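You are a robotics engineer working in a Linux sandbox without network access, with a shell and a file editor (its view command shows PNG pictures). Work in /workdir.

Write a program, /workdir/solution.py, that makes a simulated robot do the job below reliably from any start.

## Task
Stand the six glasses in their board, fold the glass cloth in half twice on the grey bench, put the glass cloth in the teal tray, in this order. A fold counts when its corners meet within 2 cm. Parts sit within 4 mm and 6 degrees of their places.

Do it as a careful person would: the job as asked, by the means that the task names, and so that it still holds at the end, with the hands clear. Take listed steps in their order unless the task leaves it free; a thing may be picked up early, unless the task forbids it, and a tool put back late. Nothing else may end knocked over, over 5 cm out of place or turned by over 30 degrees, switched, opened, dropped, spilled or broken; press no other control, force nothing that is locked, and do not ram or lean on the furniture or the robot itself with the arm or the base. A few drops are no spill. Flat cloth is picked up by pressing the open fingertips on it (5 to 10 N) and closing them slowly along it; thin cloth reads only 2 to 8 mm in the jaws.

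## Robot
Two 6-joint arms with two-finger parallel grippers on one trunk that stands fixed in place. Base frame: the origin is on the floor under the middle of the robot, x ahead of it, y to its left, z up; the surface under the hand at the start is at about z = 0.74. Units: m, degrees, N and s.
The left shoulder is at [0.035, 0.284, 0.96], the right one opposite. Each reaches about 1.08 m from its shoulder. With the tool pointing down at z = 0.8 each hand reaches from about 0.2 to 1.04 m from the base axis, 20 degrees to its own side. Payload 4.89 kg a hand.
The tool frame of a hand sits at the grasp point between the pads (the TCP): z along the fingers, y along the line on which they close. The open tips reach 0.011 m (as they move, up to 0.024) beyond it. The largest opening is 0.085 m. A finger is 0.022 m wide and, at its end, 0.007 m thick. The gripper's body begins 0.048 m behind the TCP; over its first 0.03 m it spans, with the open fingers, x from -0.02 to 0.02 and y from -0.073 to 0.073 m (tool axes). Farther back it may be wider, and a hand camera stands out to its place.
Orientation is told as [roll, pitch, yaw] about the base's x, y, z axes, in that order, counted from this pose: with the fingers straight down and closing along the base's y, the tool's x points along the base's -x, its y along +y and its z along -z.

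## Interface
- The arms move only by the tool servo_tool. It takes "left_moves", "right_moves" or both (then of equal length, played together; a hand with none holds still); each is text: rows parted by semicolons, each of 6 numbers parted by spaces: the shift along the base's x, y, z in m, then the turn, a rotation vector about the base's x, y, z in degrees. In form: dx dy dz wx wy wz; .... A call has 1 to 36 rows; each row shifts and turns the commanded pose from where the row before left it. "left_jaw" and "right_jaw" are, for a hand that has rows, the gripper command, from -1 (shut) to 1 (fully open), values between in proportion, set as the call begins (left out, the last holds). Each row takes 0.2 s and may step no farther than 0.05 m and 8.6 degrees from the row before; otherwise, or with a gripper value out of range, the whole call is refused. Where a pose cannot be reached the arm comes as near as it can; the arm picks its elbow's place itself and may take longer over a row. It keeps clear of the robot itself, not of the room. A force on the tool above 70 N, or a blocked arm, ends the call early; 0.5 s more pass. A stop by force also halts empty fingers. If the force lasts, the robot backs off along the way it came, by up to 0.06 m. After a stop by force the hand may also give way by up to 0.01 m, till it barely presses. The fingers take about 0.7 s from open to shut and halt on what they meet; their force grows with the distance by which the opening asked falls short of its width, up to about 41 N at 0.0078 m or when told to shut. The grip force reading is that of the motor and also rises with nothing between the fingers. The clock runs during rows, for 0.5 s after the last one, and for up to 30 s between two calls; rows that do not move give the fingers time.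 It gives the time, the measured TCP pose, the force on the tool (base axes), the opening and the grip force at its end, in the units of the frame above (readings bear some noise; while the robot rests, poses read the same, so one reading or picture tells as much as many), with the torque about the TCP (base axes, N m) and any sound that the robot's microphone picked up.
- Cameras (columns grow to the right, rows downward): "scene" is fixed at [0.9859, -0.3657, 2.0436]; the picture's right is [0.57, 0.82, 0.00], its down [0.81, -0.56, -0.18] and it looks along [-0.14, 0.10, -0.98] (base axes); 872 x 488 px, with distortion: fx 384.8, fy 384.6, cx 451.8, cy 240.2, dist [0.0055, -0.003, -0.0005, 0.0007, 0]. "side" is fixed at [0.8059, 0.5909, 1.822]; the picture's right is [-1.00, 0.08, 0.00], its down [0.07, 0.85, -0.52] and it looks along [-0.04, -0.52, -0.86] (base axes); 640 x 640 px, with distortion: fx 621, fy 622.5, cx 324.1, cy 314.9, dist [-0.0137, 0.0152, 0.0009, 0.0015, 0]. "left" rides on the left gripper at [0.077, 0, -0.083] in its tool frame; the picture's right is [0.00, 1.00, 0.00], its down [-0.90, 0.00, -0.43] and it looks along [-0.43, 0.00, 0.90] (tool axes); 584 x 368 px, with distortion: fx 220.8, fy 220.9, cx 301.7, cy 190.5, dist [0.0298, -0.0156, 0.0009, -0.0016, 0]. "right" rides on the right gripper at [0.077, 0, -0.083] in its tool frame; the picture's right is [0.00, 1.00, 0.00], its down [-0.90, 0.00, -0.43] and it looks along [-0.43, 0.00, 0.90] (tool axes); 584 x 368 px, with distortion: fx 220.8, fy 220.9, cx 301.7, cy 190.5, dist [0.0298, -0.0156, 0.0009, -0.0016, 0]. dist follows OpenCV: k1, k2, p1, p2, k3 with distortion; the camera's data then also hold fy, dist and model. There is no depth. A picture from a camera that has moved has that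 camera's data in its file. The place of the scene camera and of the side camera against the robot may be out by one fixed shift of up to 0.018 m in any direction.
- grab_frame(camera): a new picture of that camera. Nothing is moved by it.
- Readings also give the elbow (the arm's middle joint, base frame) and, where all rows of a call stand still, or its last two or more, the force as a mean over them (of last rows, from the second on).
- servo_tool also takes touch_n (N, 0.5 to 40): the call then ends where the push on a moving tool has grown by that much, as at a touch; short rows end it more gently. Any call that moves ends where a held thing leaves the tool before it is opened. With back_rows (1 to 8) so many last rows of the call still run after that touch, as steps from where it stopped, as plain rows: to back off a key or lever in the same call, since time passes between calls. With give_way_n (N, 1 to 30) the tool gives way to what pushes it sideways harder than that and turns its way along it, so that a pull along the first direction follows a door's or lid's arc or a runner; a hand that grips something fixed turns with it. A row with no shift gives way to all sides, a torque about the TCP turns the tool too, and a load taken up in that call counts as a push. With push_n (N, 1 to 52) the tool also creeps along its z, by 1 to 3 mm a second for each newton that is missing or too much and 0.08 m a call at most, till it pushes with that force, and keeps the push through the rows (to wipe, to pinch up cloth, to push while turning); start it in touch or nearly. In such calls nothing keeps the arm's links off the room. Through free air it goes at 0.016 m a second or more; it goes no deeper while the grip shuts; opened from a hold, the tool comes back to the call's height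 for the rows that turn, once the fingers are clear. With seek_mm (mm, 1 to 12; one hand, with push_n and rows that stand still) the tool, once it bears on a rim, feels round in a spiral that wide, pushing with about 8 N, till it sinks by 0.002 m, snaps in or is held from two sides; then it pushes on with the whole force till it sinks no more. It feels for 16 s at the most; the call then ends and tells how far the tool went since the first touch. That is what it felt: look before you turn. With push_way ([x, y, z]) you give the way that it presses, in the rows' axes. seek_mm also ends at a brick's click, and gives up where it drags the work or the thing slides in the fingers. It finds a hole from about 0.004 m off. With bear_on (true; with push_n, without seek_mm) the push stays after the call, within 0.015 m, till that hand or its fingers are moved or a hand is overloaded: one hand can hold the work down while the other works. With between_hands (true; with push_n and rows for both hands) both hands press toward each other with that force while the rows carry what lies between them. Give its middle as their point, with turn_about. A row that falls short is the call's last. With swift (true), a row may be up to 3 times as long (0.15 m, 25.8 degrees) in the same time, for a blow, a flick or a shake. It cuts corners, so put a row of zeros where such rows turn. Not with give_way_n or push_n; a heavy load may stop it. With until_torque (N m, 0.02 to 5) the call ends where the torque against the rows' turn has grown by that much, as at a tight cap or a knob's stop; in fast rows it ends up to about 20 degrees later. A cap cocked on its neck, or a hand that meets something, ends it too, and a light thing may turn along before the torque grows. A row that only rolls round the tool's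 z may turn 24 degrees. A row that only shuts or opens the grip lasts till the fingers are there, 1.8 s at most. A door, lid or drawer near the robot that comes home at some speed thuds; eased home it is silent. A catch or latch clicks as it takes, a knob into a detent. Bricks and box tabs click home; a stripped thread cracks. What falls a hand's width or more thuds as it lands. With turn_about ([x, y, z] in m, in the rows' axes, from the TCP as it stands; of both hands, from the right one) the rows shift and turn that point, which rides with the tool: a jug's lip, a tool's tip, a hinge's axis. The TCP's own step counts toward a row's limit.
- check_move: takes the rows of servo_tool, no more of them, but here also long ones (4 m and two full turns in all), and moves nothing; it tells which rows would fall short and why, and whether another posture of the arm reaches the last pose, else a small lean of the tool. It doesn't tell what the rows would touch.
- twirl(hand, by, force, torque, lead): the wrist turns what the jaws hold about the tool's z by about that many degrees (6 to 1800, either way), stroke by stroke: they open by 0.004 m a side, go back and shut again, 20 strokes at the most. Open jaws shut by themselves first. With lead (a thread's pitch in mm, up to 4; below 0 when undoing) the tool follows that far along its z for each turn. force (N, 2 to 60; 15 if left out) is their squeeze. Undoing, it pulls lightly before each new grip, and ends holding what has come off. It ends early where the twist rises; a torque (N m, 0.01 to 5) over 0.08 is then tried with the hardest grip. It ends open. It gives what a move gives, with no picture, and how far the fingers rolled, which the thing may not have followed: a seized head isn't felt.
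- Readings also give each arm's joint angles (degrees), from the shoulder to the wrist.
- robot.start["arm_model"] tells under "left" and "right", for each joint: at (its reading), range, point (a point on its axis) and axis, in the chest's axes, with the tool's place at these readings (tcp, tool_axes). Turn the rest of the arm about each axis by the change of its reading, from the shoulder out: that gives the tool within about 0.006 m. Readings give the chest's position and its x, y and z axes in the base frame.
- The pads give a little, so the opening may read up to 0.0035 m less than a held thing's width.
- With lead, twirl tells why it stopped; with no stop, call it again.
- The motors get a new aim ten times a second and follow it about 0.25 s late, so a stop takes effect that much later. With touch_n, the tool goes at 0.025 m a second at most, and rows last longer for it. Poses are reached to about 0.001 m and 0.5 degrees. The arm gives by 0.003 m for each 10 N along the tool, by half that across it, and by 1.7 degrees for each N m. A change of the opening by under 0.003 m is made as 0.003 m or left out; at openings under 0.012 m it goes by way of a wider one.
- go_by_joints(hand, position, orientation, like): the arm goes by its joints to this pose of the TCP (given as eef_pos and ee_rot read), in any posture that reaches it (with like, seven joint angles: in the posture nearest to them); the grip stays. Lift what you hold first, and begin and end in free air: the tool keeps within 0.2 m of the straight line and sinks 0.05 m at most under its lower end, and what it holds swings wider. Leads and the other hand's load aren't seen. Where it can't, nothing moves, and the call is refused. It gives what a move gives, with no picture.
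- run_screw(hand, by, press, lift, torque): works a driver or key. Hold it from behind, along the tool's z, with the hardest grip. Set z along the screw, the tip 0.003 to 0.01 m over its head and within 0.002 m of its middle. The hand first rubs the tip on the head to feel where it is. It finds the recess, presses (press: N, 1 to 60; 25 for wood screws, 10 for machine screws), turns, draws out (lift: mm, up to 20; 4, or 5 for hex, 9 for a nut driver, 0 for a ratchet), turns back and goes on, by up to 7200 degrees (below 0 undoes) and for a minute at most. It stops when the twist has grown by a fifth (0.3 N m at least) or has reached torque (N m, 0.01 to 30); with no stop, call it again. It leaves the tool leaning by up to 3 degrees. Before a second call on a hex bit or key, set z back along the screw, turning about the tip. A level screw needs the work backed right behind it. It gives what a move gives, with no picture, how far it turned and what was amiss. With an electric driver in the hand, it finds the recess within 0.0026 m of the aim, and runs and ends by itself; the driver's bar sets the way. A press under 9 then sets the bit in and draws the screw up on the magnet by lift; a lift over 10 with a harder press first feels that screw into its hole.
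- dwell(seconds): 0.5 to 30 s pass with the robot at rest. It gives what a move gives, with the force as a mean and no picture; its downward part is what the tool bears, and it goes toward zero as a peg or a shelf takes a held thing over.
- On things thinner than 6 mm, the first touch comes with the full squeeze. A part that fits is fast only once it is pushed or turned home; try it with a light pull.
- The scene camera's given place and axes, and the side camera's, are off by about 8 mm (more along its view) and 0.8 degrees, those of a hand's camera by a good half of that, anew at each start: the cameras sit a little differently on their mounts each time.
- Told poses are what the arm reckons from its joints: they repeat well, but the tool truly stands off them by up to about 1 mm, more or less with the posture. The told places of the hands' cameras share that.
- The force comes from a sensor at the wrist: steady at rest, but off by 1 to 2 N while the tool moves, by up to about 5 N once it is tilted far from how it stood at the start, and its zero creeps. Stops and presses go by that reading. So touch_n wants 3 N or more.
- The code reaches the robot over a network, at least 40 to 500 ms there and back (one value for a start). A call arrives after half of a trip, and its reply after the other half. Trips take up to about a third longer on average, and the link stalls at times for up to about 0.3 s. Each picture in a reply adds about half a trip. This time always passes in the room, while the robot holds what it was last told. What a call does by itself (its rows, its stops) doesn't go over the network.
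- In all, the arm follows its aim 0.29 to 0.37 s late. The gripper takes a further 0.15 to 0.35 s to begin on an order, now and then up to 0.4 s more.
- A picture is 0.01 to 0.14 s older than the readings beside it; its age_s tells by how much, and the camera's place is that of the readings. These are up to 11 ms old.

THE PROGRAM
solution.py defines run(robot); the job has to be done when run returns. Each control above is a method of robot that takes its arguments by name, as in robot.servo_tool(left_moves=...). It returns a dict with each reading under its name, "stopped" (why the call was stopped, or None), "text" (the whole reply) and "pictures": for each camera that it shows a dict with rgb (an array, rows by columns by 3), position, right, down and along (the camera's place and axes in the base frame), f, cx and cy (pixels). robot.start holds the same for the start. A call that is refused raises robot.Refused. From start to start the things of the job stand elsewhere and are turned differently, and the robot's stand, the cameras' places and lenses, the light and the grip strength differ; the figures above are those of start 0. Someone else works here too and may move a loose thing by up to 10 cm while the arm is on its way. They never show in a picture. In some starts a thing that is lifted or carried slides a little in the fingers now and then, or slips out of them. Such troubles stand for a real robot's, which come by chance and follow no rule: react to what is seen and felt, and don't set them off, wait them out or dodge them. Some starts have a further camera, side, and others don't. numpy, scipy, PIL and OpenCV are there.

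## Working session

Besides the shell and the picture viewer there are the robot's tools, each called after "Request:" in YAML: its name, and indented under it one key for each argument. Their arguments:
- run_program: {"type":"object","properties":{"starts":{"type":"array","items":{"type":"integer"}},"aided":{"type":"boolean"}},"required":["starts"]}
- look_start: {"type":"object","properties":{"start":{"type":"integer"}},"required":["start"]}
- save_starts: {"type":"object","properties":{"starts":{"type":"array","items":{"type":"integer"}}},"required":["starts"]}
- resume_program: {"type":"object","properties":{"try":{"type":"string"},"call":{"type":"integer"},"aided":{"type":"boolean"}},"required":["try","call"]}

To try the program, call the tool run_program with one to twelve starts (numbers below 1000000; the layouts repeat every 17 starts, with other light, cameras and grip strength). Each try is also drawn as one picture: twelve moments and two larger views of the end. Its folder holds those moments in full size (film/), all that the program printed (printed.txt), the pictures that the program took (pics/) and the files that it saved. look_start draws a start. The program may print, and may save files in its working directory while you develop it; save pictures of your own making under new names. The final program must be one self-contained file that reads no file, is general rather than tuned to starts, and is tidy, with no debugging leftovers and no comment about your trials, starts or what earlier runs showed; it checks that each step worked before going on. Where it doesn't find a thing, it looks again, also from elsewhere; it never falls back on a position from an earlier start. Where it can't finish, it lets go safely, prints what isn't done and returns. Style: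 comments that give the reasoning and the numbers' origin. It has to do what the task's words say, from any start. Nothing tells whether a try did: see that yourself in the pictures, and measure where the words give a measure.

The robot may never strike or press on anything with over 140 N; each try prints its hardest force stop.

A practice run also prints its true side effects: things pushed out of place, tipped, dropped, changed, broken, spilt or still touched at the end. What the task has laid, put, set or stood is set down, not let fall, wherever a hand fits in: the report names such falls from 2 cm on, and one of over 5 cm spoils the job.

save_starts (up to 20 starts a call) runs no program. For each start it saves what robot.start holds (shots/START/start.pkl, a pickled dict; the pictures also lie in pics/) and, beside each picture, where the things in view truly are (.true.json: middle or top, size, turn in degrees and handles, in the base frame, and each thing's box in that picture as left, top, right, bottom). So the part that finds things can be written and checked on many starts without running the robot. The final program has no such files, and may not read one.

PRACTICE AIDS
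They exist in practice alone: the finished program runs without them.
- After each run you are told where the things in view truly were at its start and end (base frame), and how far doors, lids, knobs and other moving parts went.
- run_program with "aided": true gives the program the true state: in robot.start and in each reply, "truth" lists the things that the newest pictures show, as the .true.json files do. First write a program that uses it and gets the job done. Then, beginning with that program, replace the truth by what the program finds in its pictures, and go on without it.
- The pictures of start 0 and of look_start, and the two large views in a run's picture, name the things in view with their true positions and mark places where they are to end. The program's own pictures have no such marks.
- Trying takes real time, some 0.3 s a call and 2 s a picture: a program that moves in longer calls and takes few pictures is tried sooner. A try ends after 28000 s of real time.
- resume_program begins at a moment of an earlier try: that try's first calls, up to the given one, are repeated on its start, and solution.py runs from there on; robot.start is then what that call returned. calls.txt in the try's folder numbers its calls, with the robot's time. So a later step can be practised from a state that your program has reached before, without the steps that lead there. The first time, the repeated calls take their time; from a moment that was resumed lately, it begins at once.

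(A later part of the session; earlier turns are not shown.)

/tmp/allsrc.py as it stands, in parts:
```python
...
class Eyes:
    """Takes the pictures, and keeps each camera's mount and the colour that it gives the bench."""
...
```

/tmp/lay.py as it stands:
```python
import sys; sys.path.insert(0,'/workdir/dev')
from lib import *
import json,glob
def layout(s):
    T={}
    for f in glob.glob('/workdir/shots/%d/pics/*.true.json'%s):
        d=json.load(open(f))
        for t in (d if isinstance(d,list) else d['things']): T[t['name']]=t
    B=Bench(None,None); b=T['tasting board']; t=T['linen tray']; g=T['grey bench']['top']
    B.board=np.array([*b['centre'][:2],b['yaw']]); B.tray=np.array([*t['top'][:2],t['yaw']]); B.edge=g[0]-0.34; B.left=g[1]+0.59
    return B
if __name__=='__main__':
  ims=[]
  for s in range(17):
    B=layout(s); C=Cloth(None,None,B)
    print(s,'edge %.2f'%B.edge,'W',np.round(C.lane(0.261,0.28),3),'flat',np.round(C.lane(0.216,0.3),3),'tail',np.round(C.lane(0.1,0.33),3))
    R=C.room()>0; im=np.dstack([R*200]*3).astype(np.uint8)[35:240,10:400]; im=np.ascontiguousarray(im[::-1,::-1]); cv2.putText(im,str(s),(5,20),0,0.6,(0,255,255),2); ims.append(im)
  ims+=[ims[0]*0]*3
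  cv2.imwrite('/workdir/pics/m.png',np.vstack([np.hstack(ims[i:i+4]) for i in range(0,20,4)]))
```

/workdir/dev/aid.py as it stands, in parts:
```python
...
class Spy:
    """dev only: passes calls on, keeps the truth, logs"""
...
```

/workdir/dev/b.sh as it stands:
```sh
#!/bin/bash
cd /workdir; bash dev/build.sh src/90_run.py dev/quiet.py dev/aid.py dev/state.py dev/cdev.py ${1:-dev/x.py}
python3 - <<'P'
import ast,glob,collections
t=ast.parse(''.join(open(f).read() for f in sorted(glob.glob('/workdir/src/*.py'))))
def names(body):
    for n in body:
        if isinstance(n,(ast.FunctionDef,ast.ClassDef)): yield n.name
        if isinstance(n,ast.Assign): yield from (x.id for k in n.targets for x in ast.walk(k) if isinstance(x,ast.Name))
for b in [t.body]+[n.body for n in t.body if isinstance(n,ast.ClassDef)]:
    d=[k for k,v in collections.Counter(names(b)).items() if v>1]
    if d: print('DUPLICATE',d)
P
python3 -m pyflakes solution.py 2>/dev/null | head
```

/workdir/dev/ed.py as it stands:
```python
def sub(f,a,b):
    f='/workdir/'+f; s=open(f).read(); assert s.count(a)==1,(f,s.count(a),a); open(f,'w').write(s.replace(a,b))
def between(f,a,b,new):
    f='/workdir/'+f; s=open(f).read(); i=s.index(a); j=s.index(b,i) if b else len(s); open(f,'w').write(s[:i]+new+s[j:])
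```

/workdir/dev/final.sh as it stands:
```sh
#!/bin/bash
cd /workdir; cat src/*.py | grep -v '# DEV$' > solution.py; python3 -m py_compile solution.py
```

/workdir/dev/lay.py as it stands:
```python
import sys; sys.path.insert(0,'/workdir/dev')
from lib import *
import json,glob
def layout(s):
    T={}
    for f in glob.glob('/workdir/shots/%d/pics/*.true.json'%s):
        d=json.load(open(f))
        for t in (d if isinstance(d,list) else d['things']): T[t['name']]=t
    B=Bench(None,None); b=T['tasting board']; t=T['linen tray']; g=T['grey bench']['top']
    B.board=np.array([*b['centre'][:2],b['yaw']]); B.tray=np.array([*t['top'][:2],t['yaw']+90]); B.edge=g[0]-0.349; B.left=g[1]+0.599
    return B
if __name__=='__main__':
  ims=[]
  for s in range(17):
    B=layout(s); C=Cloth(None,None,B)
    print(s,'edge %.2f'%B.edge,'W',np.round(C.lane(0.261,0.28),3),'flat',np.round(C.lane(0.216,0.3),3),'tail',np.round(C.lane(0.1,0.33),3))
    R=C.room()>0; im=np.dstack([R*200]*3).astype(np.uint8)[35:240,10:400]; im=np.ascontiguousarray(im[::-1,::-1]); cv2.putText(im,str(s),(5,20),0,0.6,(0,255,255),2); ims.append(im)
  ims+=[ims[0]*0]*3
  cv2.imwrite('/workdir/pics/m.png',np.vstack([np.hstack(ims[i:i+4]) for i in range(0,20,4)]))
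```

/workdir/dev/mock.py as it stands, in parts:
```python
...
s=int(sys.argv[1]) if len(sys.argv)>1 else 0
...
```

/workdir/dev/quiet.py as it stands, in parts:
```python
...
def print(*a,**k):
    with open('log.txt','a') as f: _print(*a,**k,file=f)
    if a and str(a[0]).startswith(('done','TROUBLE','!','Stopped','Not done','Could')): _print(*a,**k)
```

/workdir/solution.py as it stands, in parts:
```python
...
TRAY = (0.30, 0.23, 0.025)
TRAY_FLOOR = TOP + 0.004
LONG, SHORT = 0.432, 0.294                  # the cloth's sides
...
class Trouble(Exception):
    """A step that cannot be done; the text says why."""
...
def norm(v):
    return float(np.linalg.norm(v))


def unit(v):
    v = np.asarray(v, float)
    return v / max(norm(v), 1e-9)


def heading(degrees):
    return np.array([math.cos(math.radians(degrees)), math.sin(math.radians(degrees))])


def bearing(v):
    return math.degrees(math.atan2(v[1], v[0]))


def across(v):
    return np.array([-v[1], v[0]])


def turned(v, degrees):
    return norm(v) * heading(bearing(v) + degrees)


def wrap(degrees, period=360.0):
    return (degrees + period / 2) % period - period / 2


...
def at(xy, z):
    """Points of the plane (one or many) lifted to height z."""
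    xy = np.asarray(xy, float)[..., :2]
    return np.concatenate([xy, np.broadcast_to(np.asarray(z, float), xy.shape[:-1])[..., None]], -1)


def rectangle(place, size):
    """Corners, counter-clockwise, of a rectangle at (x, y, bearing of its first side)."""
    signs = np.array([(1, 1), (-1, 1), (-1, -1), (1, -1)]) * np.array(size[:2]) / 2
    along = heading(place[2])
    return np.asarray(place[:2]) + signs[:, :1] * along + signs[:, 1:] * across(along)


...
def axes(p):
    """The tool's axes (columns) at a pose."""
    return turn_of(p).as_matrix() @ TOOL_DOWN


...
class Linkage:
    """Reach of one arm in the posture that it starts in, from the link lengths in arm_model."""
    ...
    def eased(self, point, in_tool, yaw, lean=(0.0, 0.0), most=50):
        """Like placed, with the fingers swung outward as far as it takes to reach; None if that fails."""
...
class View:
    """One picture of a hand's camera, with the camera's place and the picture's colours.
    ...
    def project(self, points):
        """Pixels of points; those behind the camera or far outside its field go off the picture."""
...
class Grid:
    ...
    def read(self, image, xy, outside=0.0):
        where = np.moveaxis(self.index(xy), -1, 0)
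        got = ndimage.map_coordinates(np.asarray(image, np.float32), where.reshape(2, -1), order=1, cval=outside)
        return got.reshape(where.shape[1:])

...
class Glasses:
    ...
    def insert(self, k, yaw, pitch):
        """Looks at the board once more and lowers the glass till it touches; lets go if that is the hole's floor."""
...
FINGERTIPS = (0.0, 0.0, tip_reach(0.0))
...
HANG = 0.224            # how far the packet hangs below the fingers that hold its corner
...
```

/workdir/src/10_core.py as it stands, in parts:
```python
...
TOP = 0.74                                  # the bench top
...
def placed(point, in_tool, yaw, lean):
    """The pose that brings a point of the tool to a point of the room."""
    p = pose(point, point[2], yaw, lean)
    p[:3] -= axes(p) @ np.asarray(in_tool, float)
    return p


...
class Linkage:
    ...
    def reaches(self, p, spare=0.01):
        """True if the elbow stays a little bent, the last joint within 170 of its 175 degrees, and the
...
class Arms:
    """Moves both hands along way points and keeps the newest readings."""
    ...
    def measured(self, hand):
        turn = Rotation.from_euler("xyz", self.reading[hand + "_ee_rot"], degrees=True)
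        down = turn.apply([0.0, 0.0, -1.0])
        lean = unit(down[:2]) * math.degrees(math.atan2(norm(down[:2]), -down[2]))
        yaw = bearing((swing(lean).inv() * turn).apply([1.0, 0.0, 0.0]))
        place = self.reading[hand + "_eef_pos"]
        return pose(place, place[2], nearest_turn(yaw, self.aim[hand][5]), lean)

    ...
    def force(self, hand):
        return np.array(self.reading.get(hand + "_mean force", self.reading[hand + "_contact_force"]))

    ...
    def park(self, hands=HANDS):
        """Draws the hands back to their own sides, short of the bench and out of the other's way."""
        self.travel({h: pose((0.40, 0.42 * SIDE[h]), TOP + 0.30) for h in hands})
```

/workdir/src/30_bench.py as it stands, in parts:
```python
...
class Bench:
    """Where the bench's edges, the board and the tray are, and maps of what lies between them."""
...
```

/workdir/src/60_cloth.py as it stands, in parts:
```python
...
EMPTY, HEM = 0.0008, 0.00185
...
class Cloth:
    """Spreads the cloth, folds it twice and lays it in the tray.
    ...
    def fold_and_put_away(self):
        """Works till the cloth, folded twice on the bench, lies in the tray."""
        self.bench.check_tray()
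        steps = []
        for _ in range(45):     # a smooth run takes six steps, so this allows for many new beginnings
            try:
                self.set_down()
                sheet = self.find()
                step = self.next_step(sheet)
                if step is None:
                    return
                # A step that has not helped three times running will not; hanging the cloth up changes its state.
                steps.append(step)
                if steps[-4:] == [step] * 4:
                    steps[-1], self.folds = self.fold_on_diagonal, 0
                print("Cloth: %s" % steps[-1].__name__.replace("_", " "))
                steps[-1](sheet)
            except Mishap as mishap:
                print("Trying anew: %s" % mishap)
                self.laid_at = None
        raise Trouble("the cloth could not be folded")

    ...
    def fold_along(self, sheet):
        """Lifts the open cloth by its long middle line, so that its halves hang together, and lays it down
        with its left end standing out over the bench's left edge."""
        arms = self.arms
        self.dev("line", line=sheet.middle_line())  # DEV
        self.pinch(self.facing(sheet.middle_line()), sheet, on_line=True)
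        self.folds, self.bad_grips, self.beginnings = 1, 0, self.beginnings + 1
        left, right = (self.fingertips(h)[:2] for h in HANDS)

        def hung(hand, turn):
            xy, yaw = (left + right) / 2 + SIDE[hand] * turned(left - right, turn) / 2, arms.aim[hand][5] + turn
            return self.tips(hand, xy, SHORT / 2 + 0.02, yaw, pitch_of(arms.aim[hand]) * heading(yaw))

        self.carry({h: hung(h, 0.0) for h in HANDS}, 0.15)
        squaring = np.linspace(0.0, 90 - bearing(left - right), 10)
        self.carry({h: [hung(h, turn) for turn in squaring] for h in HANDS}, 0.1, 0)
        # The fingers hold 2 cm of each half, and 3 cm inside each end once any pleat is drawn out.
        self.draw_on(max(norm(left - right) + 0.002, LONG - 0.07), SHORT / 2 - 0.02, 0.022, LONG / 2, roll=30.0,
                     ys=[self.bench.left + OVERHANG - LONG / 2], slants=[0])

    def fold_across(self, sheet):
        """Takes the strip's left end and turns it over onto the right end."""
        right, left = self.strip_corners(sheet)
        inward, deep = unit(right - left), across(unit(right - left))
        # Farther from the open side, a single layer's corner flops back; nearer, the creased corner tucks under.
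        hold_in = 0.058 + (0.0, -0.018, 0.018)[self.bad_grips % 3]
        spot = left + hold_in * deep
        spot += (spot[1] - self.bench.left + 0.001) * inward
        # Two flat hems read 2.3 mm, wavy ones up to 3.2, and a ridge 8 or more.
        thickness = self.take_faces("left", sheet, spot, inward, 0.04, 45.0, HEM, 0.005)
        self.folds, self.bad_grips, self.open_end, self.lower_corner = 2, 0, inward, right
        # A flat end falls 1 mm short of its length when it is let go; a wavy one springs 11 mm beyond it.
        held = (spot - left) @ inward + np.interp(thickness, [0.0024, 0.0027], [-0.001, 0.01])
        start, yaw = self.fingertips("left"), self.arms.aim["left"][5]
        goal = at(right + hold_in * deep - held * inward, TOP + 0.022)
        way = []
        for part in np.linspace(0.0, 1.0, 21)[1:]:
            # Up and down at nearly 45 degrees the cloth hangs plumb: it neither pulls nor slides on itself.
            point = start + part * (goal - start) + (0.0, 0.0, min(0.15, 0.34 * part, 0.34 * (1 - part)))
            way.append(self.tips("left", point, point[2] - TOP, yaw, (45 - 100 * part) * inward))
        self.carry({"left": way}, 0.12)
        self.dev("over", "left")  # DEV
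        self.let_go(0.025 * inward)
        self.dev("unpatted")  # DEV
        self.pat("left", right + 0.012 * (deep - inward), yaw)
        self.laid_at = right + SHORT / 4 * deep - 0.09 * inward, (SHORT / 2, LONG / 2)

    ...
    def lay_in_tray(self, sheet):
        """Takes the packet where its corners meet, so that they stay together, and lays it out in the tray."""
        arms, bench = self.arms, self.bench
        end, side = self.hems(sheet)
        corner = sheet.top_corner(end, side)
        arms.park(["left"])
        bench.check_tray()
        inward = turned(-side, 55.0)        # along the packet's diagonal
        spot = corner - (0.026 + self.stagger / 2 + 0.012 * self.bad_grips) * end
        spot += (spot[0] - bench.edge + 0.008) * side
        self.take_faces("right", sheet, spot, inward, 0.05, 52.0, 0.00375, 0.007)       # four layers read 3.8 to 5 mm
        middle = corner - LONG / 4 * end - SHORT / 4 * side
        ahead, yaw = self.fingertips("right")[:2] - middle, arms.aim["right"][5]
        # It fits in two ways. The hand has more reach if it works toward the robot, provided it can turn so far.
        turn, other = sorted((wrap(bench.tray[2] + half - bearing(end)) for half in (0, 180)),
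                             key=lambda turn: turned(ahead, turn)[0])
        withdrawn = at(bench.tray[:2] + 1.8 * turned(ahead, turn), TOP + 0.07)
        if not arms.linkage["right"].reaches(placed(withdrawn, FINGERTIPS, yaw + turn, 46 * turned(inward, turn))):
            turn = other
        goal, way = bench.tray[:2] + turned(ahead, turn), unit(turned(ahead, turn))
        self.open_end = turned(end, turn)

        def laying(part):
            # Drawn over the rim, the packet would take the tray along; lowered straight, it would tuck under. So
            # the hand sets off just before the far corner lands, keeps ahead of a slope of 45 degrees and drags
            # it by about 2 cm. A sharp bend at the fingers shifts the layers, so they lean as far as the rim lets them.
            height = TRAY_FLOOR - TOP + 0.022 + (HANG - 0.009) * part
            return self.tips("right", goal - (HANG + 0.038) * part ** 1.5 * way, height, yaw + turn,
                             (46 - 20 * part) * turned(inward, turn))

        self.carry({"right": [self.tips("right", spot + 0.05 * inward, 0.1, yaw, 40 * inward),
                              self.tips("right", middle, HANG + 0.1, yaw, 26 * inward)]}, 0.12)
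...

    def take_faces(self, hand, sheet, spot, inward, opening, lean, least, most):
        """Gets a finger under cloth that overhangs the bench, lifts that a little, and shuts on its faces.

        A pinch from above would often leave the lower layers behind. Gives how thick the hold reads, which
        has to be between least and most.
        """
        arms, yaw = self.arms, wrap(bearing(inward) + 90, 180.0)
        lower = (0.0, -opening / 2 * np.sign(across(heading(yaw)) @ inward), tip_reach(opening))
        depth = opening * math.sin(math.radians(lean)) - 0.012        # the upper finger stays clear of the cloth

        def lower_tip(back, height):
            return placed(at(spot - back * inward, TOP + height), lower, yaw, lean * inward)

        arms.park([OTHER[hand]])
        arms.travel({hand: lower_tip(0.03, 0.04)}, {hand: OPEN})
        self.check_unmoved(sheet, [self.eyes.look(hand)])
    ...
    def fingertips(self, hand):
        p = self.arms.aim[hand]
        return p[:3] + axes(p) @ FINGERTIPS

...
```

```bash
cd /workdir; cat > dev/geo.py <<'P'
import sys,pickle; sys.path.insert(0,'/workdir/dev')
G={}; exec(open('/workdir/solution.py').read(),G); globals().update(G)
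import lay
st=pickle.load(open('/workdir/shots/2/start.pkl','rb')); L=Linkage('right',st); print('span %.3f off %.3f tool %.3f knuckle %.3f'%(L.span,L.offset,L.tool,L.knuckle),L.base)
def joint(p):
    z=axes(p)[:,2]; wrist=p[:3]-L.tool*z; out=(wrist-L.base)[:2]
    turn=bearing(out)+L.side*math.degrees(math.asin(min(1,L.offset/norm(out)))); n=at(across(heading(turn)),0.)
    return wrist.round(3),(wrist-L.knuckle*unit(np.cross(z,n))+L.side*L.offset*n).round(3),round(p[5]-turn)
end=np.array([0,-1.]); side=-across(end); inward=turned(-side,55.); yaw=wrap(bearing(inward)+90,180.)
ahead=(LONG/4-0.026)*end+(SHORT/4-0.026)*side
for tray in ([0.714,-0.316,-23],[0.815,-0.344,-45],[0.651,-0.414,-13],[0.757,-0.401,-11]):
    print('tray',tray)
    for turn in sorted((wrap(tray[2]+90+h-90-bearing(end)) for h in (0,180)),key=lambda t:turned(ahead,t)[0]):
        goal,way=np.array(tray[:2])+turned(ahead,turn),unit(turned(ahead,turn)); print(' turn',round(turn),'yaw',round(yaw+turn))
        for part in (1,.5,.25,0):
            p=L.eased(at(goal-(HANG+.038)*part**1.5*way,TRAY_FLOOR+.022+(HANG-.009)*part),FINGERTIPS,yaw+turn,(46-20*part)*turned(inward,turn))
            print('   ',part,None if p is None else (p.round(2),*joint(p)))
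P
python3 dev/geo.py 2>&1 | sed 's/array//g; s/ \+/ /g'; python3 - <<'P'
import json,glob
for f in sorted(glob.glob('/workdir/runs/078_start155/pics/*_right.json')):
    n=int(f.split('/')[-1].split('_')[0])
    if 340<n<400: print(n,end=' ')
import sys; sys.path.insert(0,'/workdir/dev'); import lay
print(lay.layout(2).tray,lay.layout(6).tray)
P
```

```text
span 0.817 off 0.134 tool 0.242 knuckle 0.100 [ 0.06 -0.4198 0.96 ]
tray [0.714, -0.316, -23]
 turn -113 yaw -148
 1 (([ 0.81, -0.44, 1. , 13.78, -22.05, -148. ]), ([ 0.753, -0.351, 1.22 ]), ([ 0.645, -0.475, 1.192]), -143)
 0.5 (([ 0.71, -0.3 , 0.89, 19.08, -30.53, -148. ]), ([ 0.63 , -0.182, 1.089]), ([ 0.558, -0.331, 1.063]), -158)
 0.25 (([ 0.67, -0.25, 0.84, 21.73, -34.77, -148. ]), ([ 0.584, -0.118, 1.021]), ([ 0.53 , -0.275, 0.999]), -165)
 0 (([ 0.65, -0.23, 0.78, 24.38, -39.01, -148. ]), ([ 0.556, -0.078, 0.951]), ([ 0.514, -0.239, 0.933]), -170)
 turn 67 yaw 32
 1 (([ 0.62, -0.19, 1. , -13.78, 22.05, 32. ]), ([ 0.675, -0.281, 1.22 ]), ([ 0.579, -0.416, 1.245]), 32)
 0.5 (([ 0.72, -0.33, 0.89, -19.08, 30.53, 32. ]), ([ 0.798, -0.45 , 1.089]), ([ 0.682, -0.561, 1.134]), 45)
 0.25 (([ 0.76, -0.38, 0.84, -21.73, 34.77, 32. ]), ([ 0.844, -0.514, 1.021]), ([ 0.725, -0.618, 1.075]), 49)
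 0 (([ 0.78, -0.41, 0.78, -24.38, 39.01, 32. ]), ([ 0.872, -0.554, 0.951]), ([ 0.755, -0.656, 1.013]), 51)
tray [0.815, -0.344, -45]
 turn -135 yaw -170
 1 (([ 0.86, -0.5 , 1. , 4.51, -25.61, -170. ]), ([ 0.838, -0.391, 1.22 ]), ([ 0.722, -0.51 , 1.205]), -162)
 0.5 None
 0.25 None
 0 None
 turn 45 yaw 10
 1 (([ 0.77, -0.19, 1. , -4.51, 25.61, 10. ]), ([ 0.792, -0.297, 1.22 ]), ([ 0.691, -0.43 , 1.229]), 11)
 0.5 (([ 0.82, -0.36, 0.89, -6.25, 35.45, 10. ]), ([ 0.843, -0.5 , 1.089]), ([ 0.715, -0.603, 1.119]), 26)
 0.25 (([ 0.83, -0.42, 0.84, -7.12, 40.38, 10. ]), ([ 0.861, -0.576, 1.021]), ([ 0.729, -0.669, 1.061]), 30)
 0 (([ 0.84, -0.45, 0.78, -7.99, 45.3 , 10. ]), ([ 0.873, -0.624, 0.951]), ([ 0.74 , -0.713, 1. ]), 33)
tray [0.651, -0.414, -13]
 turn -103 yaw -138
 1 (([ 0.77, -0.52, 1. , 17.4 , -19.32, -138. ]), ([ 0.695, -0.442, 1.22 ]), ([ 0.572, -0.549, 1.183]), -124)
 0.5 (([ 0.64, -0.4 , 0.89, 24.09, -26.75, -138. ]), ([ 0.545, -0.296, 1.089]), ([ 0.452, -0.428, 1.044]), -137)
 0.25 (([ 0.6 , -0.36, 0.84, 27.43, -30.47, -138. ]), ([ 0.489, -0.242, 1.021]), ([ 0.414, -0.384, 0.975]), -144)
 0 (([ 0.57, -0.34, 0.78, 30.78, -34.18, -138. ]), ([ 0.454, -0.207, 0.951]), ([ 0.393, -0.355, 0.904]), -149)
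 turn 77 yaw 42
 1 (([ 0.54, -0.31, 1. , -17.4 , 19.32, 42. ]), ([ 0.607, -0.386, 1.22 ]), ([ 0.49 , -0.501, 1.256]), 53)
 0.5 (([ 0.66, -0.43, 0.89, -24.09, 26.75, 42. ]), ([ 0.757, -0.532, 1.089]), ([ 0.632, -0.629, 1.143]), 62)
 0.25 (([ 0.71, -0.47, 0.84, -27.43, 30.47, 42. ]), ([ 0.813, -0.586, 1.021]), ([ 0.689, -0.68 , 1.082]), 64)
 0 (([ 0.73, -0.49, 0.78, -30.78, 34.18, 42. ]), ([ 0.848, -0.621, 0.951]), ([ 0.728, -0.714, 1.02 ]), 66)
tray [0.757, -0.401, -11]
 turn -101 yaw -136
 1 (([ 0.88, -0.5 , 1. , 18.06, -18.7 , -136. ]), ([ 0.802, -0.427, 1.22 ]), ([ 0.685, -0.541, 1.183]), -125)
 0.5 (([ 0.75, -0.39, 0.89, 25.01, -25.9 , -136. ]), ([ 0.647, -0.287, 1.089]), ([ 0.557, -0.421, 1.044]), -136)
 0.25 (([ 0.7 , -0.35, 0.84, 28.48, -29.49, -136. ]), ([ 0.589, -0.235, 1.021]), ([ 0.514, -0.376, 0.973]), -141)
 0 (([ 0.67, -0.33, 0.78, 31.95, -33.09, -136. ]), ([ 0.553, -0.201, 0.951]), ([ 0.49 , -0.348, 0.9 ]), -146)
 turn 79 yaw 44
 1 (([ 0.64, -0.3 , 1. , -18.06, 18.7 , 44. ]), ([ 0.712, -0.375, 1.22 ]), ([ 0.601, -0.495, 1.256]), 52)
 0.5 (([ 0.77, -0.41, 0.89, -25.01, 25.9 , 44. ]), ([ 0.867, -0.515, 1.089]), ([ 0.749, -0.62 , 1.142]), 60)
 0.25 (([ 0.81, -0.45, 0.84, -28.48, 29.49, 44. ]), ([ 0.925, -0.567, 1.021]), ([ 0.807, -0.669, 1.082]), 62)
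 0 (([ 0.84, -0.48, 0.78, -23.97, 32.64, 44. ]), ([ 0.931, -0.603, 0.968]), ([ 0.808, -0.7 , 1.027]), 65)
396 399 [  0.714  -0.316 -23.   ] [  0.651  -0.414 -13.   ]
```

```bash
cd /workdir; python3 dev/mock3.py 0 >/dev/null 2>&1; python3 - <<'P'
import sys; sys.path.insert(0,'dev')
from ed import *
f='src/60_cloth.py'
between(f,'''        self.take_faces("right", sheet, spot''','''        goal, way = bench.tray[:2] + turned(ahead, turn)''','''        middle = corner - LONG / 4 * end - SHORT / 4 * side
        # It fits in two ways. Working toward the robot, the hand has more reach and the forearm stays over the
        # bench. If the last joint cannot turn so far, the hand takes the packet the other way round.
        turn = min((wrap(bench.tray[2] + half - bearing(end)) for half in (0, 180)),
                   key=lambda turn: turned(spot - middle, turn)[0])
        withdrawn = at(bench.tray[:2] + 1.8 * turned(spot - middle, turn), TOP + 0.07)
        yaw = wrap(bearing(inward) + 90, 180.0)
        if not arms.linkage["right"].reaches(placed(withdrawn, FINGERTIPS, yaw + turn, 46 * turned(inward, turn))):
            yaw += 180.0
        # Four layers read 3.8 to 5 mm.
        self.take_faces("right", sheet, spot, inward, yaw, 0.05, 52.0, 0.00375, 0.007)
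        ahead, yaw = self.fingertips("right")[:2] - middle, arms.aim["right"][5]
''')
sub(f,'''        thickness = self.take_faces("left", sheet, spot, inward, 0.04, 45.0, HEM, 0.005)
''','''        thickness = self.take_faces("left", sheet, spot, inward, wrap(bearing(deep), 180.0), 0.04, 45.0, HEM, 0.005)
''')
sub(f,'def take_faces(self, hand, sheet, spot, inward, opening,','def take_faces(self, hand, sheet, spot, inward, yaw, opening,')
sub(f,'''        arms, yaw = self.arms, wrap(bearing(inward) + 90, 180.0)
''','''        arms = self.arms
''')
P
cat > dev/x_empty.py <<'P'
def run(robot):
    robot=Spy(robot); A=Arms(robot); E=Eyes(A); B=Bench(A,E); B.edge,B.left=0.431,0.649
    B.board,B.tray=np.array([0.833,0.342,158.0]),np.array([0.714,-0.316,-23.0])
    Bench.check_tray=lambda s:None; Cloth.check_unmoved=lambda *a:None; Eyes.look=lambda *a:None; Cloth.dev=lambda *a,**k:None
    Arms.width=lambda s,h:0.004
    go=Arms.go
    def spy(s,ways,*a,**k):
        r=go(s,ways,*a,**k)
        if 'right' in ways: print('!',s.aim['right'].round(2).tolist(),s.force('right').round(0).tolist(),'err %.0f'%(1000*norm(s.measured('right')[:3]-s.aim['right'][:3])),r and r[:60])
        return r
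    Arms.go=spy
    class S:
        deep=heading(0.0); along=heading(90.0)
        def top_corner(s,end,side): return np.array([B.edge-0.018,-0.03])
    C=Cloth(A,E,B); C.open_end=heading(-90.0); C.folds=2
    try: A.park(); C.lay_in_tray(S()); A.park()
    except (Trouble,Mishap) as e: print('TROUBLE',e)
    print('done',robot.n,robot.t)
P
bash dev/b.sh; timeout 100 python3 dev/mock3.py 0 2>&1 | cut -c1-130; bash dev/b.sh dev/x_empty.py
```

```text
0 edge 0.48 [0.577 0.257] fold_across slide_out [ 0. -0. -0.] lay_in_tray [   0.64   -0.36    0.78   36.25  -28.32 -128.  ] None 
1 edge 0.43 [0.527 0.257] fold_across slide_out [ 0. -0. -0.] lay_in_tray [   0.66   -0.42    0.78   38.38  -25.36 -123.46] None 
2 edge 0.43 [0.527 0.457] fold_across slide_out [ 0. -0. -0.] lay_in_tray [  0.67  -0.23   0.78  24.39 -39.    32.02] None 
3 edge 0.53 [0.627 0.357] fold_across slide_out [ 0. -0.  0.] lay_in_tray [   0.76   -0.34    0.78   44.63  -11.13 -104.  ] None 
4 edge 0.53 [0.627 0.357] fold_across slide_out [ 0. -0. -0.] lay_in_tray [   0.72   -0.41    0.78   43.98  -13.48 -107.04] None 
5 edge 0.48 [0.577 0.307] fold_across slide_out [ 0. -0. -0.] lay_in_tray [   0.74   -0.38    0.78   36.62  -27.84 -127.24] None 
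6 edge 0.43 [0.527 0.307] fold_across slide_out [ 0. -0. -0.] lay_in_tray [   0.58   -0.33    0.78   30.21  -34.69 -138.95] None 
7 edge 0.43 [0.527 0.407] fold_across slide_out [-0.  0.  0.] lay_in_tray [   0.69   -0.33    0.78   31.95  -33.09 -136.  ] None 
8 edge 0.58 [0.677 0.357] fold_across slide_out [-0.  0. -0.] lay_in_tray [   0.74   -0.28    0.78   37.21  -27.04 -126.  ] None 
9 edge 0.48 [0.577 0.257] fold_across slide_out [ 0. -0. -0.] lay_in_tray [   0.7    -0.49    0.78   44.93   -9.84 -102.35] None 
10 edge 0.43 [0.527 0.257] fold_across slide_out [ 0.  0. -0.] lay_in_tray [   0.55   -0.5     0.78   41.34  -20.17 -116.  ] None 
11 edge 0.53 [0.627 0.407] fold_across slide_out [0. 0. 0.] lay_in_tray [   0.68   -0.33    0.78   33.09  -31.95 -134.  ] None 
12 edge 0.43 [0.527 0.257] fold_across slide_out [-0.  0.  0.] lay_in_tray [   0.65   -0.49    0.78   44.63  -11.13 -104.  ] None 
13 edge 0.43 [0.527 0.407] fold_across slide_out [-0. -0.  0.] lay_in_tray [   0.71   -0.33    0.78   31.37  -33.64 -137.  ] None 
14 edge 0.48 [0.577 0.357] fold_across slide_out [-0.  0.  0.] lay_in_tray [   0.73   -0.41    0.78   36.25  -28.32 -128.  ] None 
15 edge 0.58 [0.677 0.457] fold_across slide_out [-0. -0.  0.] lay_in_tray [   0.76   -0.2     0.78   34.18  -30.78 -132.  ] None 
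16 edge 0.53 [0.627 0.257] fold_across slide_out [-0. -0. -0.] lay_in_tray [   0.64   -0.42    0.78   37.68  -26.38 -125.  ] None 
```

Request:
resume_program:
  try: "078_start155"
  call: 1
  aided: true

```text
start 155: the program ran to its end; ended at 57 s after 20 calls; force stops 0; side effects: none; picture: runs/079_start155/film.png
truly, at the start (base frame, m): tasting board middle [0.833, 0.342, 0.75], turned 158.0 degrees; tasting glass middle [0.592, 0.563, 0.77], turned 136.0 degrees; tasting glass middle [0.509, 0.332, 0.77], turned -74.0 degrees; tasting glass middle [0.515, 0.234, 0.77], turned -79.0 degrees; tasting glass middle [0.587, 0.458, 0.77], turned -24.0 degrees; tasting glass middle [0.5, 0.462, 0.77], turned 110.0 degrees; tasting glass middle [0.715, 0.195, 0.77], turned 75.0 degrees; glass cloth middle [0.621, 0.023, 0.762], its own corners [[0.606, 0.121, 0.758], [0.689, 0.069, 0.742], [0.659, 0.037, 0.802], [0.529, -0.084, 0.741]], 24% lying open; grey bench top [0.78, 0.05, 0.74], turned -90.0 degrees; linen tray top [0.714, -0.316, 0.744], turned -113.0 degrees; teal tray middle [0.714, -0.316, 0.752], turned -113.0 degrees
truly, at the end (base frame, m): tasting board middle [0.833, 0.342, 0.75], turned 158.0 degrees; tasting glass middle [0.592, 0.563, 0.77], turned 136.0 degrees; tasting glass middle [0.509, 0.332, 0.77], turned -74.0 degrees; tasting glass middle [0.515, 0.234, 0.77], turned -79.0 degrees; tasting glass middle [0.587, 0.458, 0.77], turned -24.0 degrees; tasting glass middle [0.5, 0.462, 0.77], turned 110.0 degrees; tasting glass middle [0.715, 0.195, 0.77], turned 75.0 degrees; glass cloth middle [0.621, 0.023, 0.762], its own corners [[0.606, 0.121, 0.758], [0.689, 0.069, 0.742], [0.659, 0.037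, 0.802], [0.529, -0.084, 0.741]], 24% lying open; grey bench top [0.78, 0.05, 0.74], turned -90.0 degrees; linen tray top [0.714, -0.316, 0.744], turned -113.0 degrees; teal tray middle [0.714, -0.316, 0.752], turned -113.0 degrees
! [0.4, -0.42, 1.04, 0.0, 0.0, 0.0] [0.0, 1.0, 0.0] err 1 None
! [0.41, -0.03, 0.81, 29.83, 42.6, 145.0] [1.0, -1.0, 2.0] err 2 None
! [0.42, -0.01, 0.74, 29.83, 42.6, 145.0] [0.0, -2.0, 2.0] err 1 None
! [0.42, -0.01, 0.74, 29.83, 42.6, 145.0] [0.0, -2.0, 2.0] err 1 None
! [0.42, -0.01, 0.78, 29.83, 42.6, 145.0] [0.0, -1.0, 2.0] err 1 None
! [0.42, -0.0, 0.78, 29.83, 42.6, 145.0] [-1.0, -2.0, 4.0] err 1 None
! [0.42, -0.0, 0.78, 29.83, 42.6, 145.0] [0.0, -2.0, 2.0] err 1 None
! [0.42, -0.0, 0.78, 29.83, 42.6, 145.0] [0.0, -2.0, 2.0] err 1 None
! [0.48, 0.07, 1.09, 14.91, 21.3, 145.0] [0.0, -1.0, 1.0] err 1 None
! [0.79, -0.46, 1.02, 13.78, -22.05, 32.0] [0.0, 1.0, 1.0] err 1 None
! [0.66, -0.23, 0.78, 24.38, -39.01, 32.0] [0.0, 1.0, 1.0] err 1 None
! [0.66, -0.23, 0.78, 24.38, -39.01, 32.0] [0.0, 1.0, 1.0] err 1 None
! [0.65, -0.2, 0.88, -0.0, -0.0, 32.0] [-0.0, 0.0, -0.0] err 1 None
! [0.65, -0.22, 0.81, 0.0, 0.0, -23.0] [-0.0, 0.0, 0.0] err 0 None
! [0.65, -0.22, 0.79, 0.0, 0.0, -23.0] [-0.0, -0.0, 0.0] err 1 None
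! [0.65, -0.22, 0.77, 0.0, 0.0, -23.0] [0.0, 1.0, 1.0] err 0 stopped in row 1 (right hand): the force on the tool changed
! [0.65, -0.22, 0.81, 0.0, 0.0, -23.0] [-0.0, 0.0, -0.0] err 0 None
! [0.4, -0.42, 1.04, 0.0, 0.0, 0.0] [0.0, 0.0, -0.0] err 0 None
done 20 56.6
```

```bash
cd /workdir; bash dev/final.sh; diff old/final_078.py solution.py
```

```text
1562c1562
<         thickness = self.take_faces("left", sheet, spot, inward, 0.04, 45.0, HEM, 0.005)
---
>         thickness = self.take_faces("left", sheet, spot, inward, wrap(bearing(deep), 180.0), 0.04, 45.0, HEM, 0.005)
1626d1625
<         self.take_faces("right", sheet, spot, inward, 0.05, 52.0, 0.00375, 0.007)       # four layers read 3.8 to 5 mm
1628,1632c1627,1632
<         ahead, yaw = self.fingertips("right")[:2] - middle, arms.aim["right"][5]
<         # It fits in two ways. The hand has more reach if it works toward the robot, provided it can turn so far.
<         turn, other = sorted((wrap(bench.tray[2] + half - bearing(end)) for half in (0, 180)),
<                              key=lambda turn: turned(ahead, turn)[0])
<         withdrawn = at(bench.tray[:2] + 1.8 * turned(ahead, turn), TOP + 0.07)
---
>         # It fits in two ways. Working toward the robot, the hand has more reach and the forearm stays over the
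>         # bench. If the last joint cannot turn so far, the hand takes the packet the other way round.
>         turn = min((wrap(bench.tray[2] + half - bearing(end)) for half in (0, 180)),
>                    key=lambda turn: turned(spot - middle, turn)[0])
>         withdrawn = at(bench.tray[:2] + 1.8 * turned(spot - middle, turn), TOP + 0.07)
>         yaw = wrap(bearing(inward) + 90, 180.0)
1634c1634,1637
<             turn = other
---
>             yaw += 180.0
>         # Four layers read 3.8 to 5 mm.
>         self.take_faces("right", sheet, spot, inward, yaw, 0.05, 52.0, 0.00375, 0.007)
>         ahead, yaw = self.fingertips("right")[:2] - middle, arms.aim["right"][5]
1813c1816
<     def take_faces(self, hand, sheet, spot, inward, opening, lean, least, most):
---
>     def take_faces(self, hand, sheet, spot, inward, yaw, opening, lean, least, most):
1819c1822
<         arms, yaw = self.arms, wrap(bearing(inward) + 90, 180.0)
---
>         arms = self.arms
```

```bash
cd /workdir; python3 - <<'P'
import sys; sys.path.insert(0,'dev')
from ed import *
f='src/60_cloth.py'
sub(f,'''        steps = []
''','''        steps, blocks = [], 0
''')
sub(f,'''                print("Trying anew: %s" % mishap)
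                self.laid_at = None
''','''                # What blocks an arm twice is a fixture, and is not to be run into again.
                blocks += "blocked" in str(mishap)
                if blocks > 1:
                    raise Trouble(str(mishap)) from None
                print("Trying anew: %s" % mishap)
                self.laid_at = None
''')
P
bash dev/b.sh; timeout 100 python3 dev/mock3.py 0 2>&1 | grep -c "lay_in_tray.*None"; bash dev/final.sh; awk 'length>120' solution.py | wc -l; grep -c "DEV\|truth\|Spy\|open(" solution.py; python3 - <<'P'
G={}; exec(open('/workdir/solution.py').read(),G)
class B:
    def check_tray(s): pass
for text,ok in (("the arm was blocked",None),("the pinch missed",None),("x",2)):
    C=G['Cloth'](None,None,B()); n=[0]; C.set_down=lambda:None; C.find=lambda:None; G['print']=lambda *a:None
    def step(sheet): n[0]+=1; raise G['Mishap'](text)
    C.fold_on_diagonal=step; C.next_step=lambda s:None if n[0]==ok else step
    try: C.fold_and_put_away(); print(text,'-> returned after',n[0])
    except G['Trouble'] as e: print(text,'-> Trouble after',n[0],e)
import cv2,glob,numpy as np
fs=sorted(glob.glob('/workdir/runs/078_start155/pics/*_right.png'),key=lambda f:int(f.split('/')[-1].split('_')[0]))
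print([f.split('/')[-1][:3] for f in fs][:60])
P
sed -n 1375,1400p solution.py
```

```text
17
0
0
the arm was blocked -> Trouble after 2 the arm was blocked
the pinch missed -> Trouble after 45 the cloth could not be folded
x -> returned after 2
['000', '003', '006', '011', '013', '016', '018', '137', '141', '144', '148', '151', '171', '174', '216', '220', '239', '242', '266', '270', '305', '309', '326', '329', '396', '399', '419', '422', '428', '445', '448', '451', '475', '478', '525', '528', '547', '550', '565', '568', '623', '625', '627', '630', '649', '652', '655', '658', '675', '678', '713', '716', '733', '736', '752', '755', '810', '813', '831', '834']
        self.bench.check_tray()
        steps, blocks = [], 0
        for _ in range(45):     # a smooth run takes six steps, so this allows for many new beginnings
            try:
                self.set_down()
                sheet = self.find()
                step = self.next_step(sheet)
                if step is None:
                    return
                # A step that has not helped three times running will not; hanging the cloth up changes its state.
                steps.append(step)
                if steps[-4:] == [step] * 4:
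                    steps[-1], self.folds = self.fold_on_diagonal, 0
                print("Cloth: %s" % steps[-1].__name__.replace("_", " "))
                steps[-1](sheet)
            except Mishap as mishap:
                # What blocks an arm twice is a fixture, and is not to be run into again.
                blocks += "blocked" in str(mishap)
                if blocks > 1:
                    raise Trouble(str(mishap)) from None
                print("Trying anew: %s" % mishap)
                self.laid_at = None
        raise Trouble("the cloth could not be folded")

    def next_step(self, sheet):
        """The step that suits the cloth as it lies; None if nothing is left to do."""
```

View /workdir/runs/078_start156/film.png

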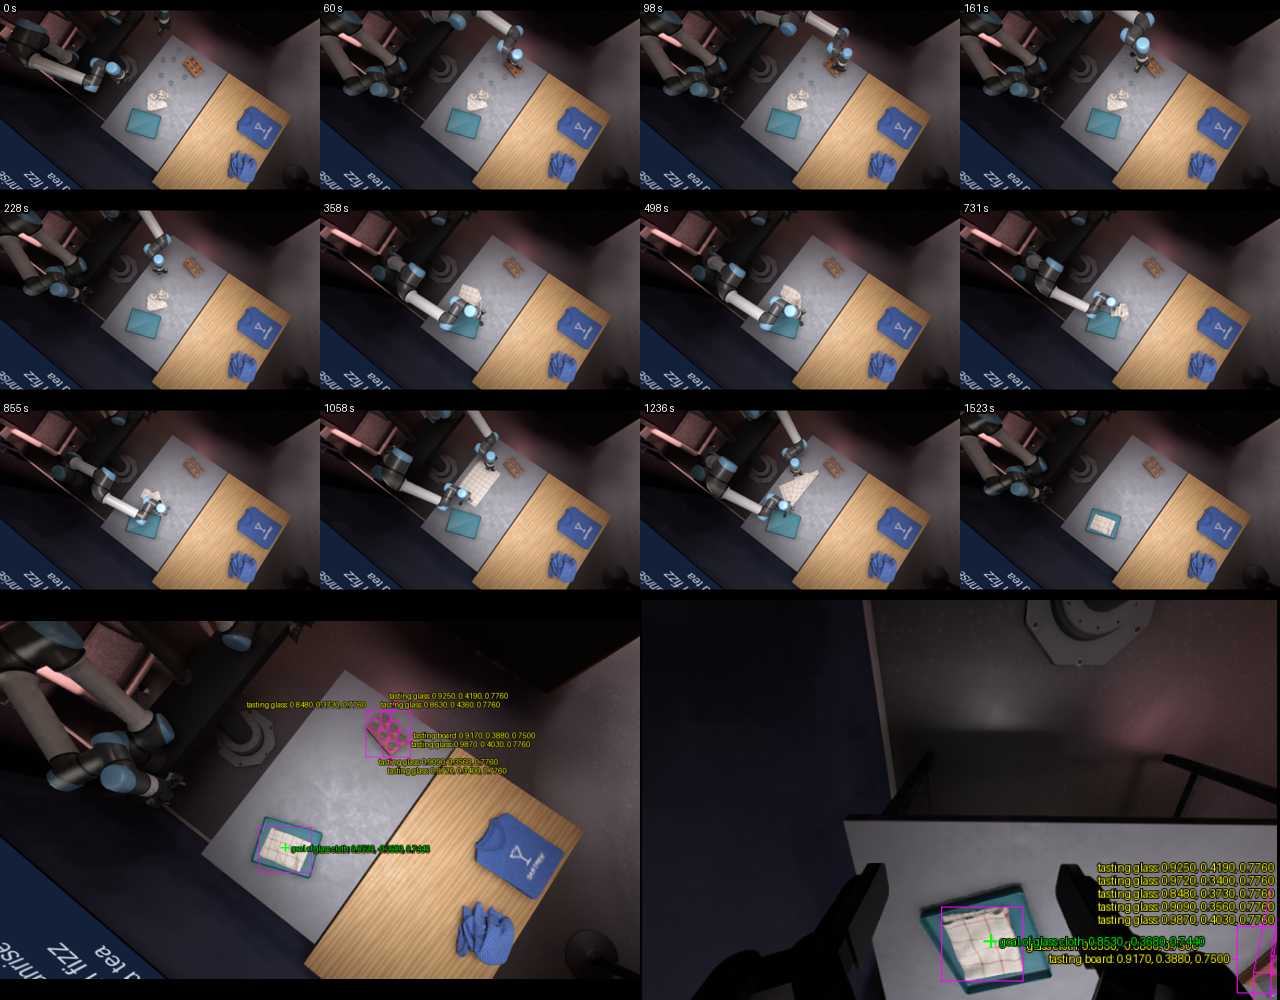

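```bash
cd /workdir; python3 - <<'P'
import cv2,json,numpy as np
G={}; exec(open('solution.py').read(),G); globals().update({k:v for k,v in G.items() if k[0]!='_'})
import glob
fs=[f for f in sorted(glob.glob('runs/078_start155/pics/*.png'),key=lambda f:int(f.split('/')[-1].split('_')[0])) if 340<int(f.split('/')[-1].split('_')[0])<600 and 'right' in f]
ims=[]
for f in fs[:16]:
    im=cv2.imread(f); j=json.load(open(f[:-4]+'.json')); j['rgb']=im
    v=View('right',j,np.zeros(6),0.0)
    cv2.polylines(im,[v.project(at(rectangle((0.714,-0.316,-23),TRAY),TOP+0.025)).astype(np.int32)],True,(0,255,255),2)
    cv2.putText(im,f.split('/')[-1][:3],(5,35),0,1.2,(255,255,255),3); ims.append(cv2.resize(im,(292,184)))
ims+=[ims[0]*0]*(16-len(ims))
cv2.imwrite('pics/tray155.png',np.vstack([np.hstack(ims[i:i+4]) for i in range(0,16,4)]))
P
python3 -m py_compile solution.py; diff old/final_078.py solution.py | grep -c '^[<>]'
```

```text
29
```

View /workdir/pics/tray155.png

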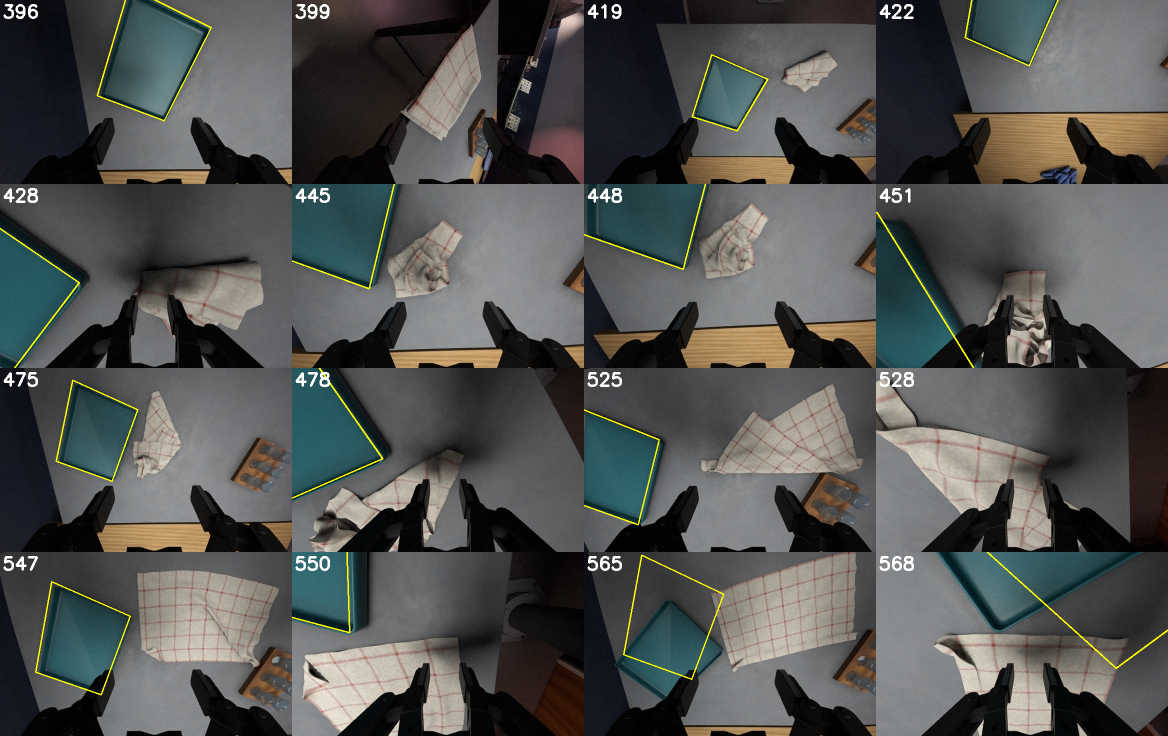

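```bash
cd /workdir && python3 -m py_compile solution.py && echo compiles; wc -l solution.py; grep -nE "truth|DEV|open\(|pickle|imwrite|imread|np\.load|np\.save" solution.py | head; diff <(cat old/final_078.py) solution.py | head -120
```

```text
compiles
1986 solution.py
1376c1376
<         steps = []
---
>         steps, blocks = [], 0
1390a1391,1394
>                 # What blocks an arm twice is a fixture, and is not to be run into again.
>                 blocks += "blocked" in str(mishap)
>                 if blocks > 1:
>                     raise Trouble(str(mishap)) from None
1562c1566
<         thickness = self.take_faces("left", sheet, spot, inward, 0.04, 45.0, HEM, 0.005)
---
>         thickness = self.take_faces("left", sheet, spot, inward, wrap(bearing(deep), 180.0), 0.04, 45.0, HEM, 0.005)
1626d1629
<         self.take_faces("right", sheet, spot, inward, 0.05, 52.0, 0.00375, 0.007)       # four layers read 3.8 to 5 mm
1628,1632c1631,1636
<         ahead, yaw = self.fingertips("right")[:2] - middle, arms.aim["right"][5]
<         # It fits in two ways. The hand has more reach if it works toward the robot, provided it can turn so far.
<         turn, other = sorted((wrap(bench.tray[2] + half - bearing(end)) for half in (0, 180)),
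<                              key=lambda turn: turned(ahead, turn)[0])
<         withdrawn = at(bench.tray[:2] + 1.8 * turned(ahead, turn), TOP + 0.07)
---
>         # It fits in two ways. Working toward the robot, the hand has more reach and the forearm stays over the
>         # bench. If the last joint cannot turn so far, the hand takes the packet the other way round.
>         turn = min((wrap(bench.tray[2] + half - bearing(end)) for half in (0, 180)),
>                    key=lambda turn: turned(spot - middle, turn)[0])
>         withdrawn = at(bench.tray[:2] + 1.8 * turned(spot - middle, turn), TOP + 0.07)
>         yaw = wrap(bearing(inward) + 90, 180.0)
1634c1638,1641
<             turn = other
---
>             yaw += 180.0
>         # Four layers read 3.8 to 5 mm.
>         self.take_faces("right", sheet, spot, inward, yaw, 0.05, 52.0, 0.00375, 0.007)
>         ahead, yaw = self.fingertips("right")[:2] - middle, arms.aim["right"][5]
1813c1820
<     def take_faces(self, hand, sheet, spot, inward, opening, lean, least, most):
---
>     def take_faces(self, hand, sheet, spot, inward, yaw, opening, lean, least, most):
1819c1826
<         arms, yaw = self.arms, wrap(bearing(inward) + 90, 180.0)
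---
>         arms = self.arms
```

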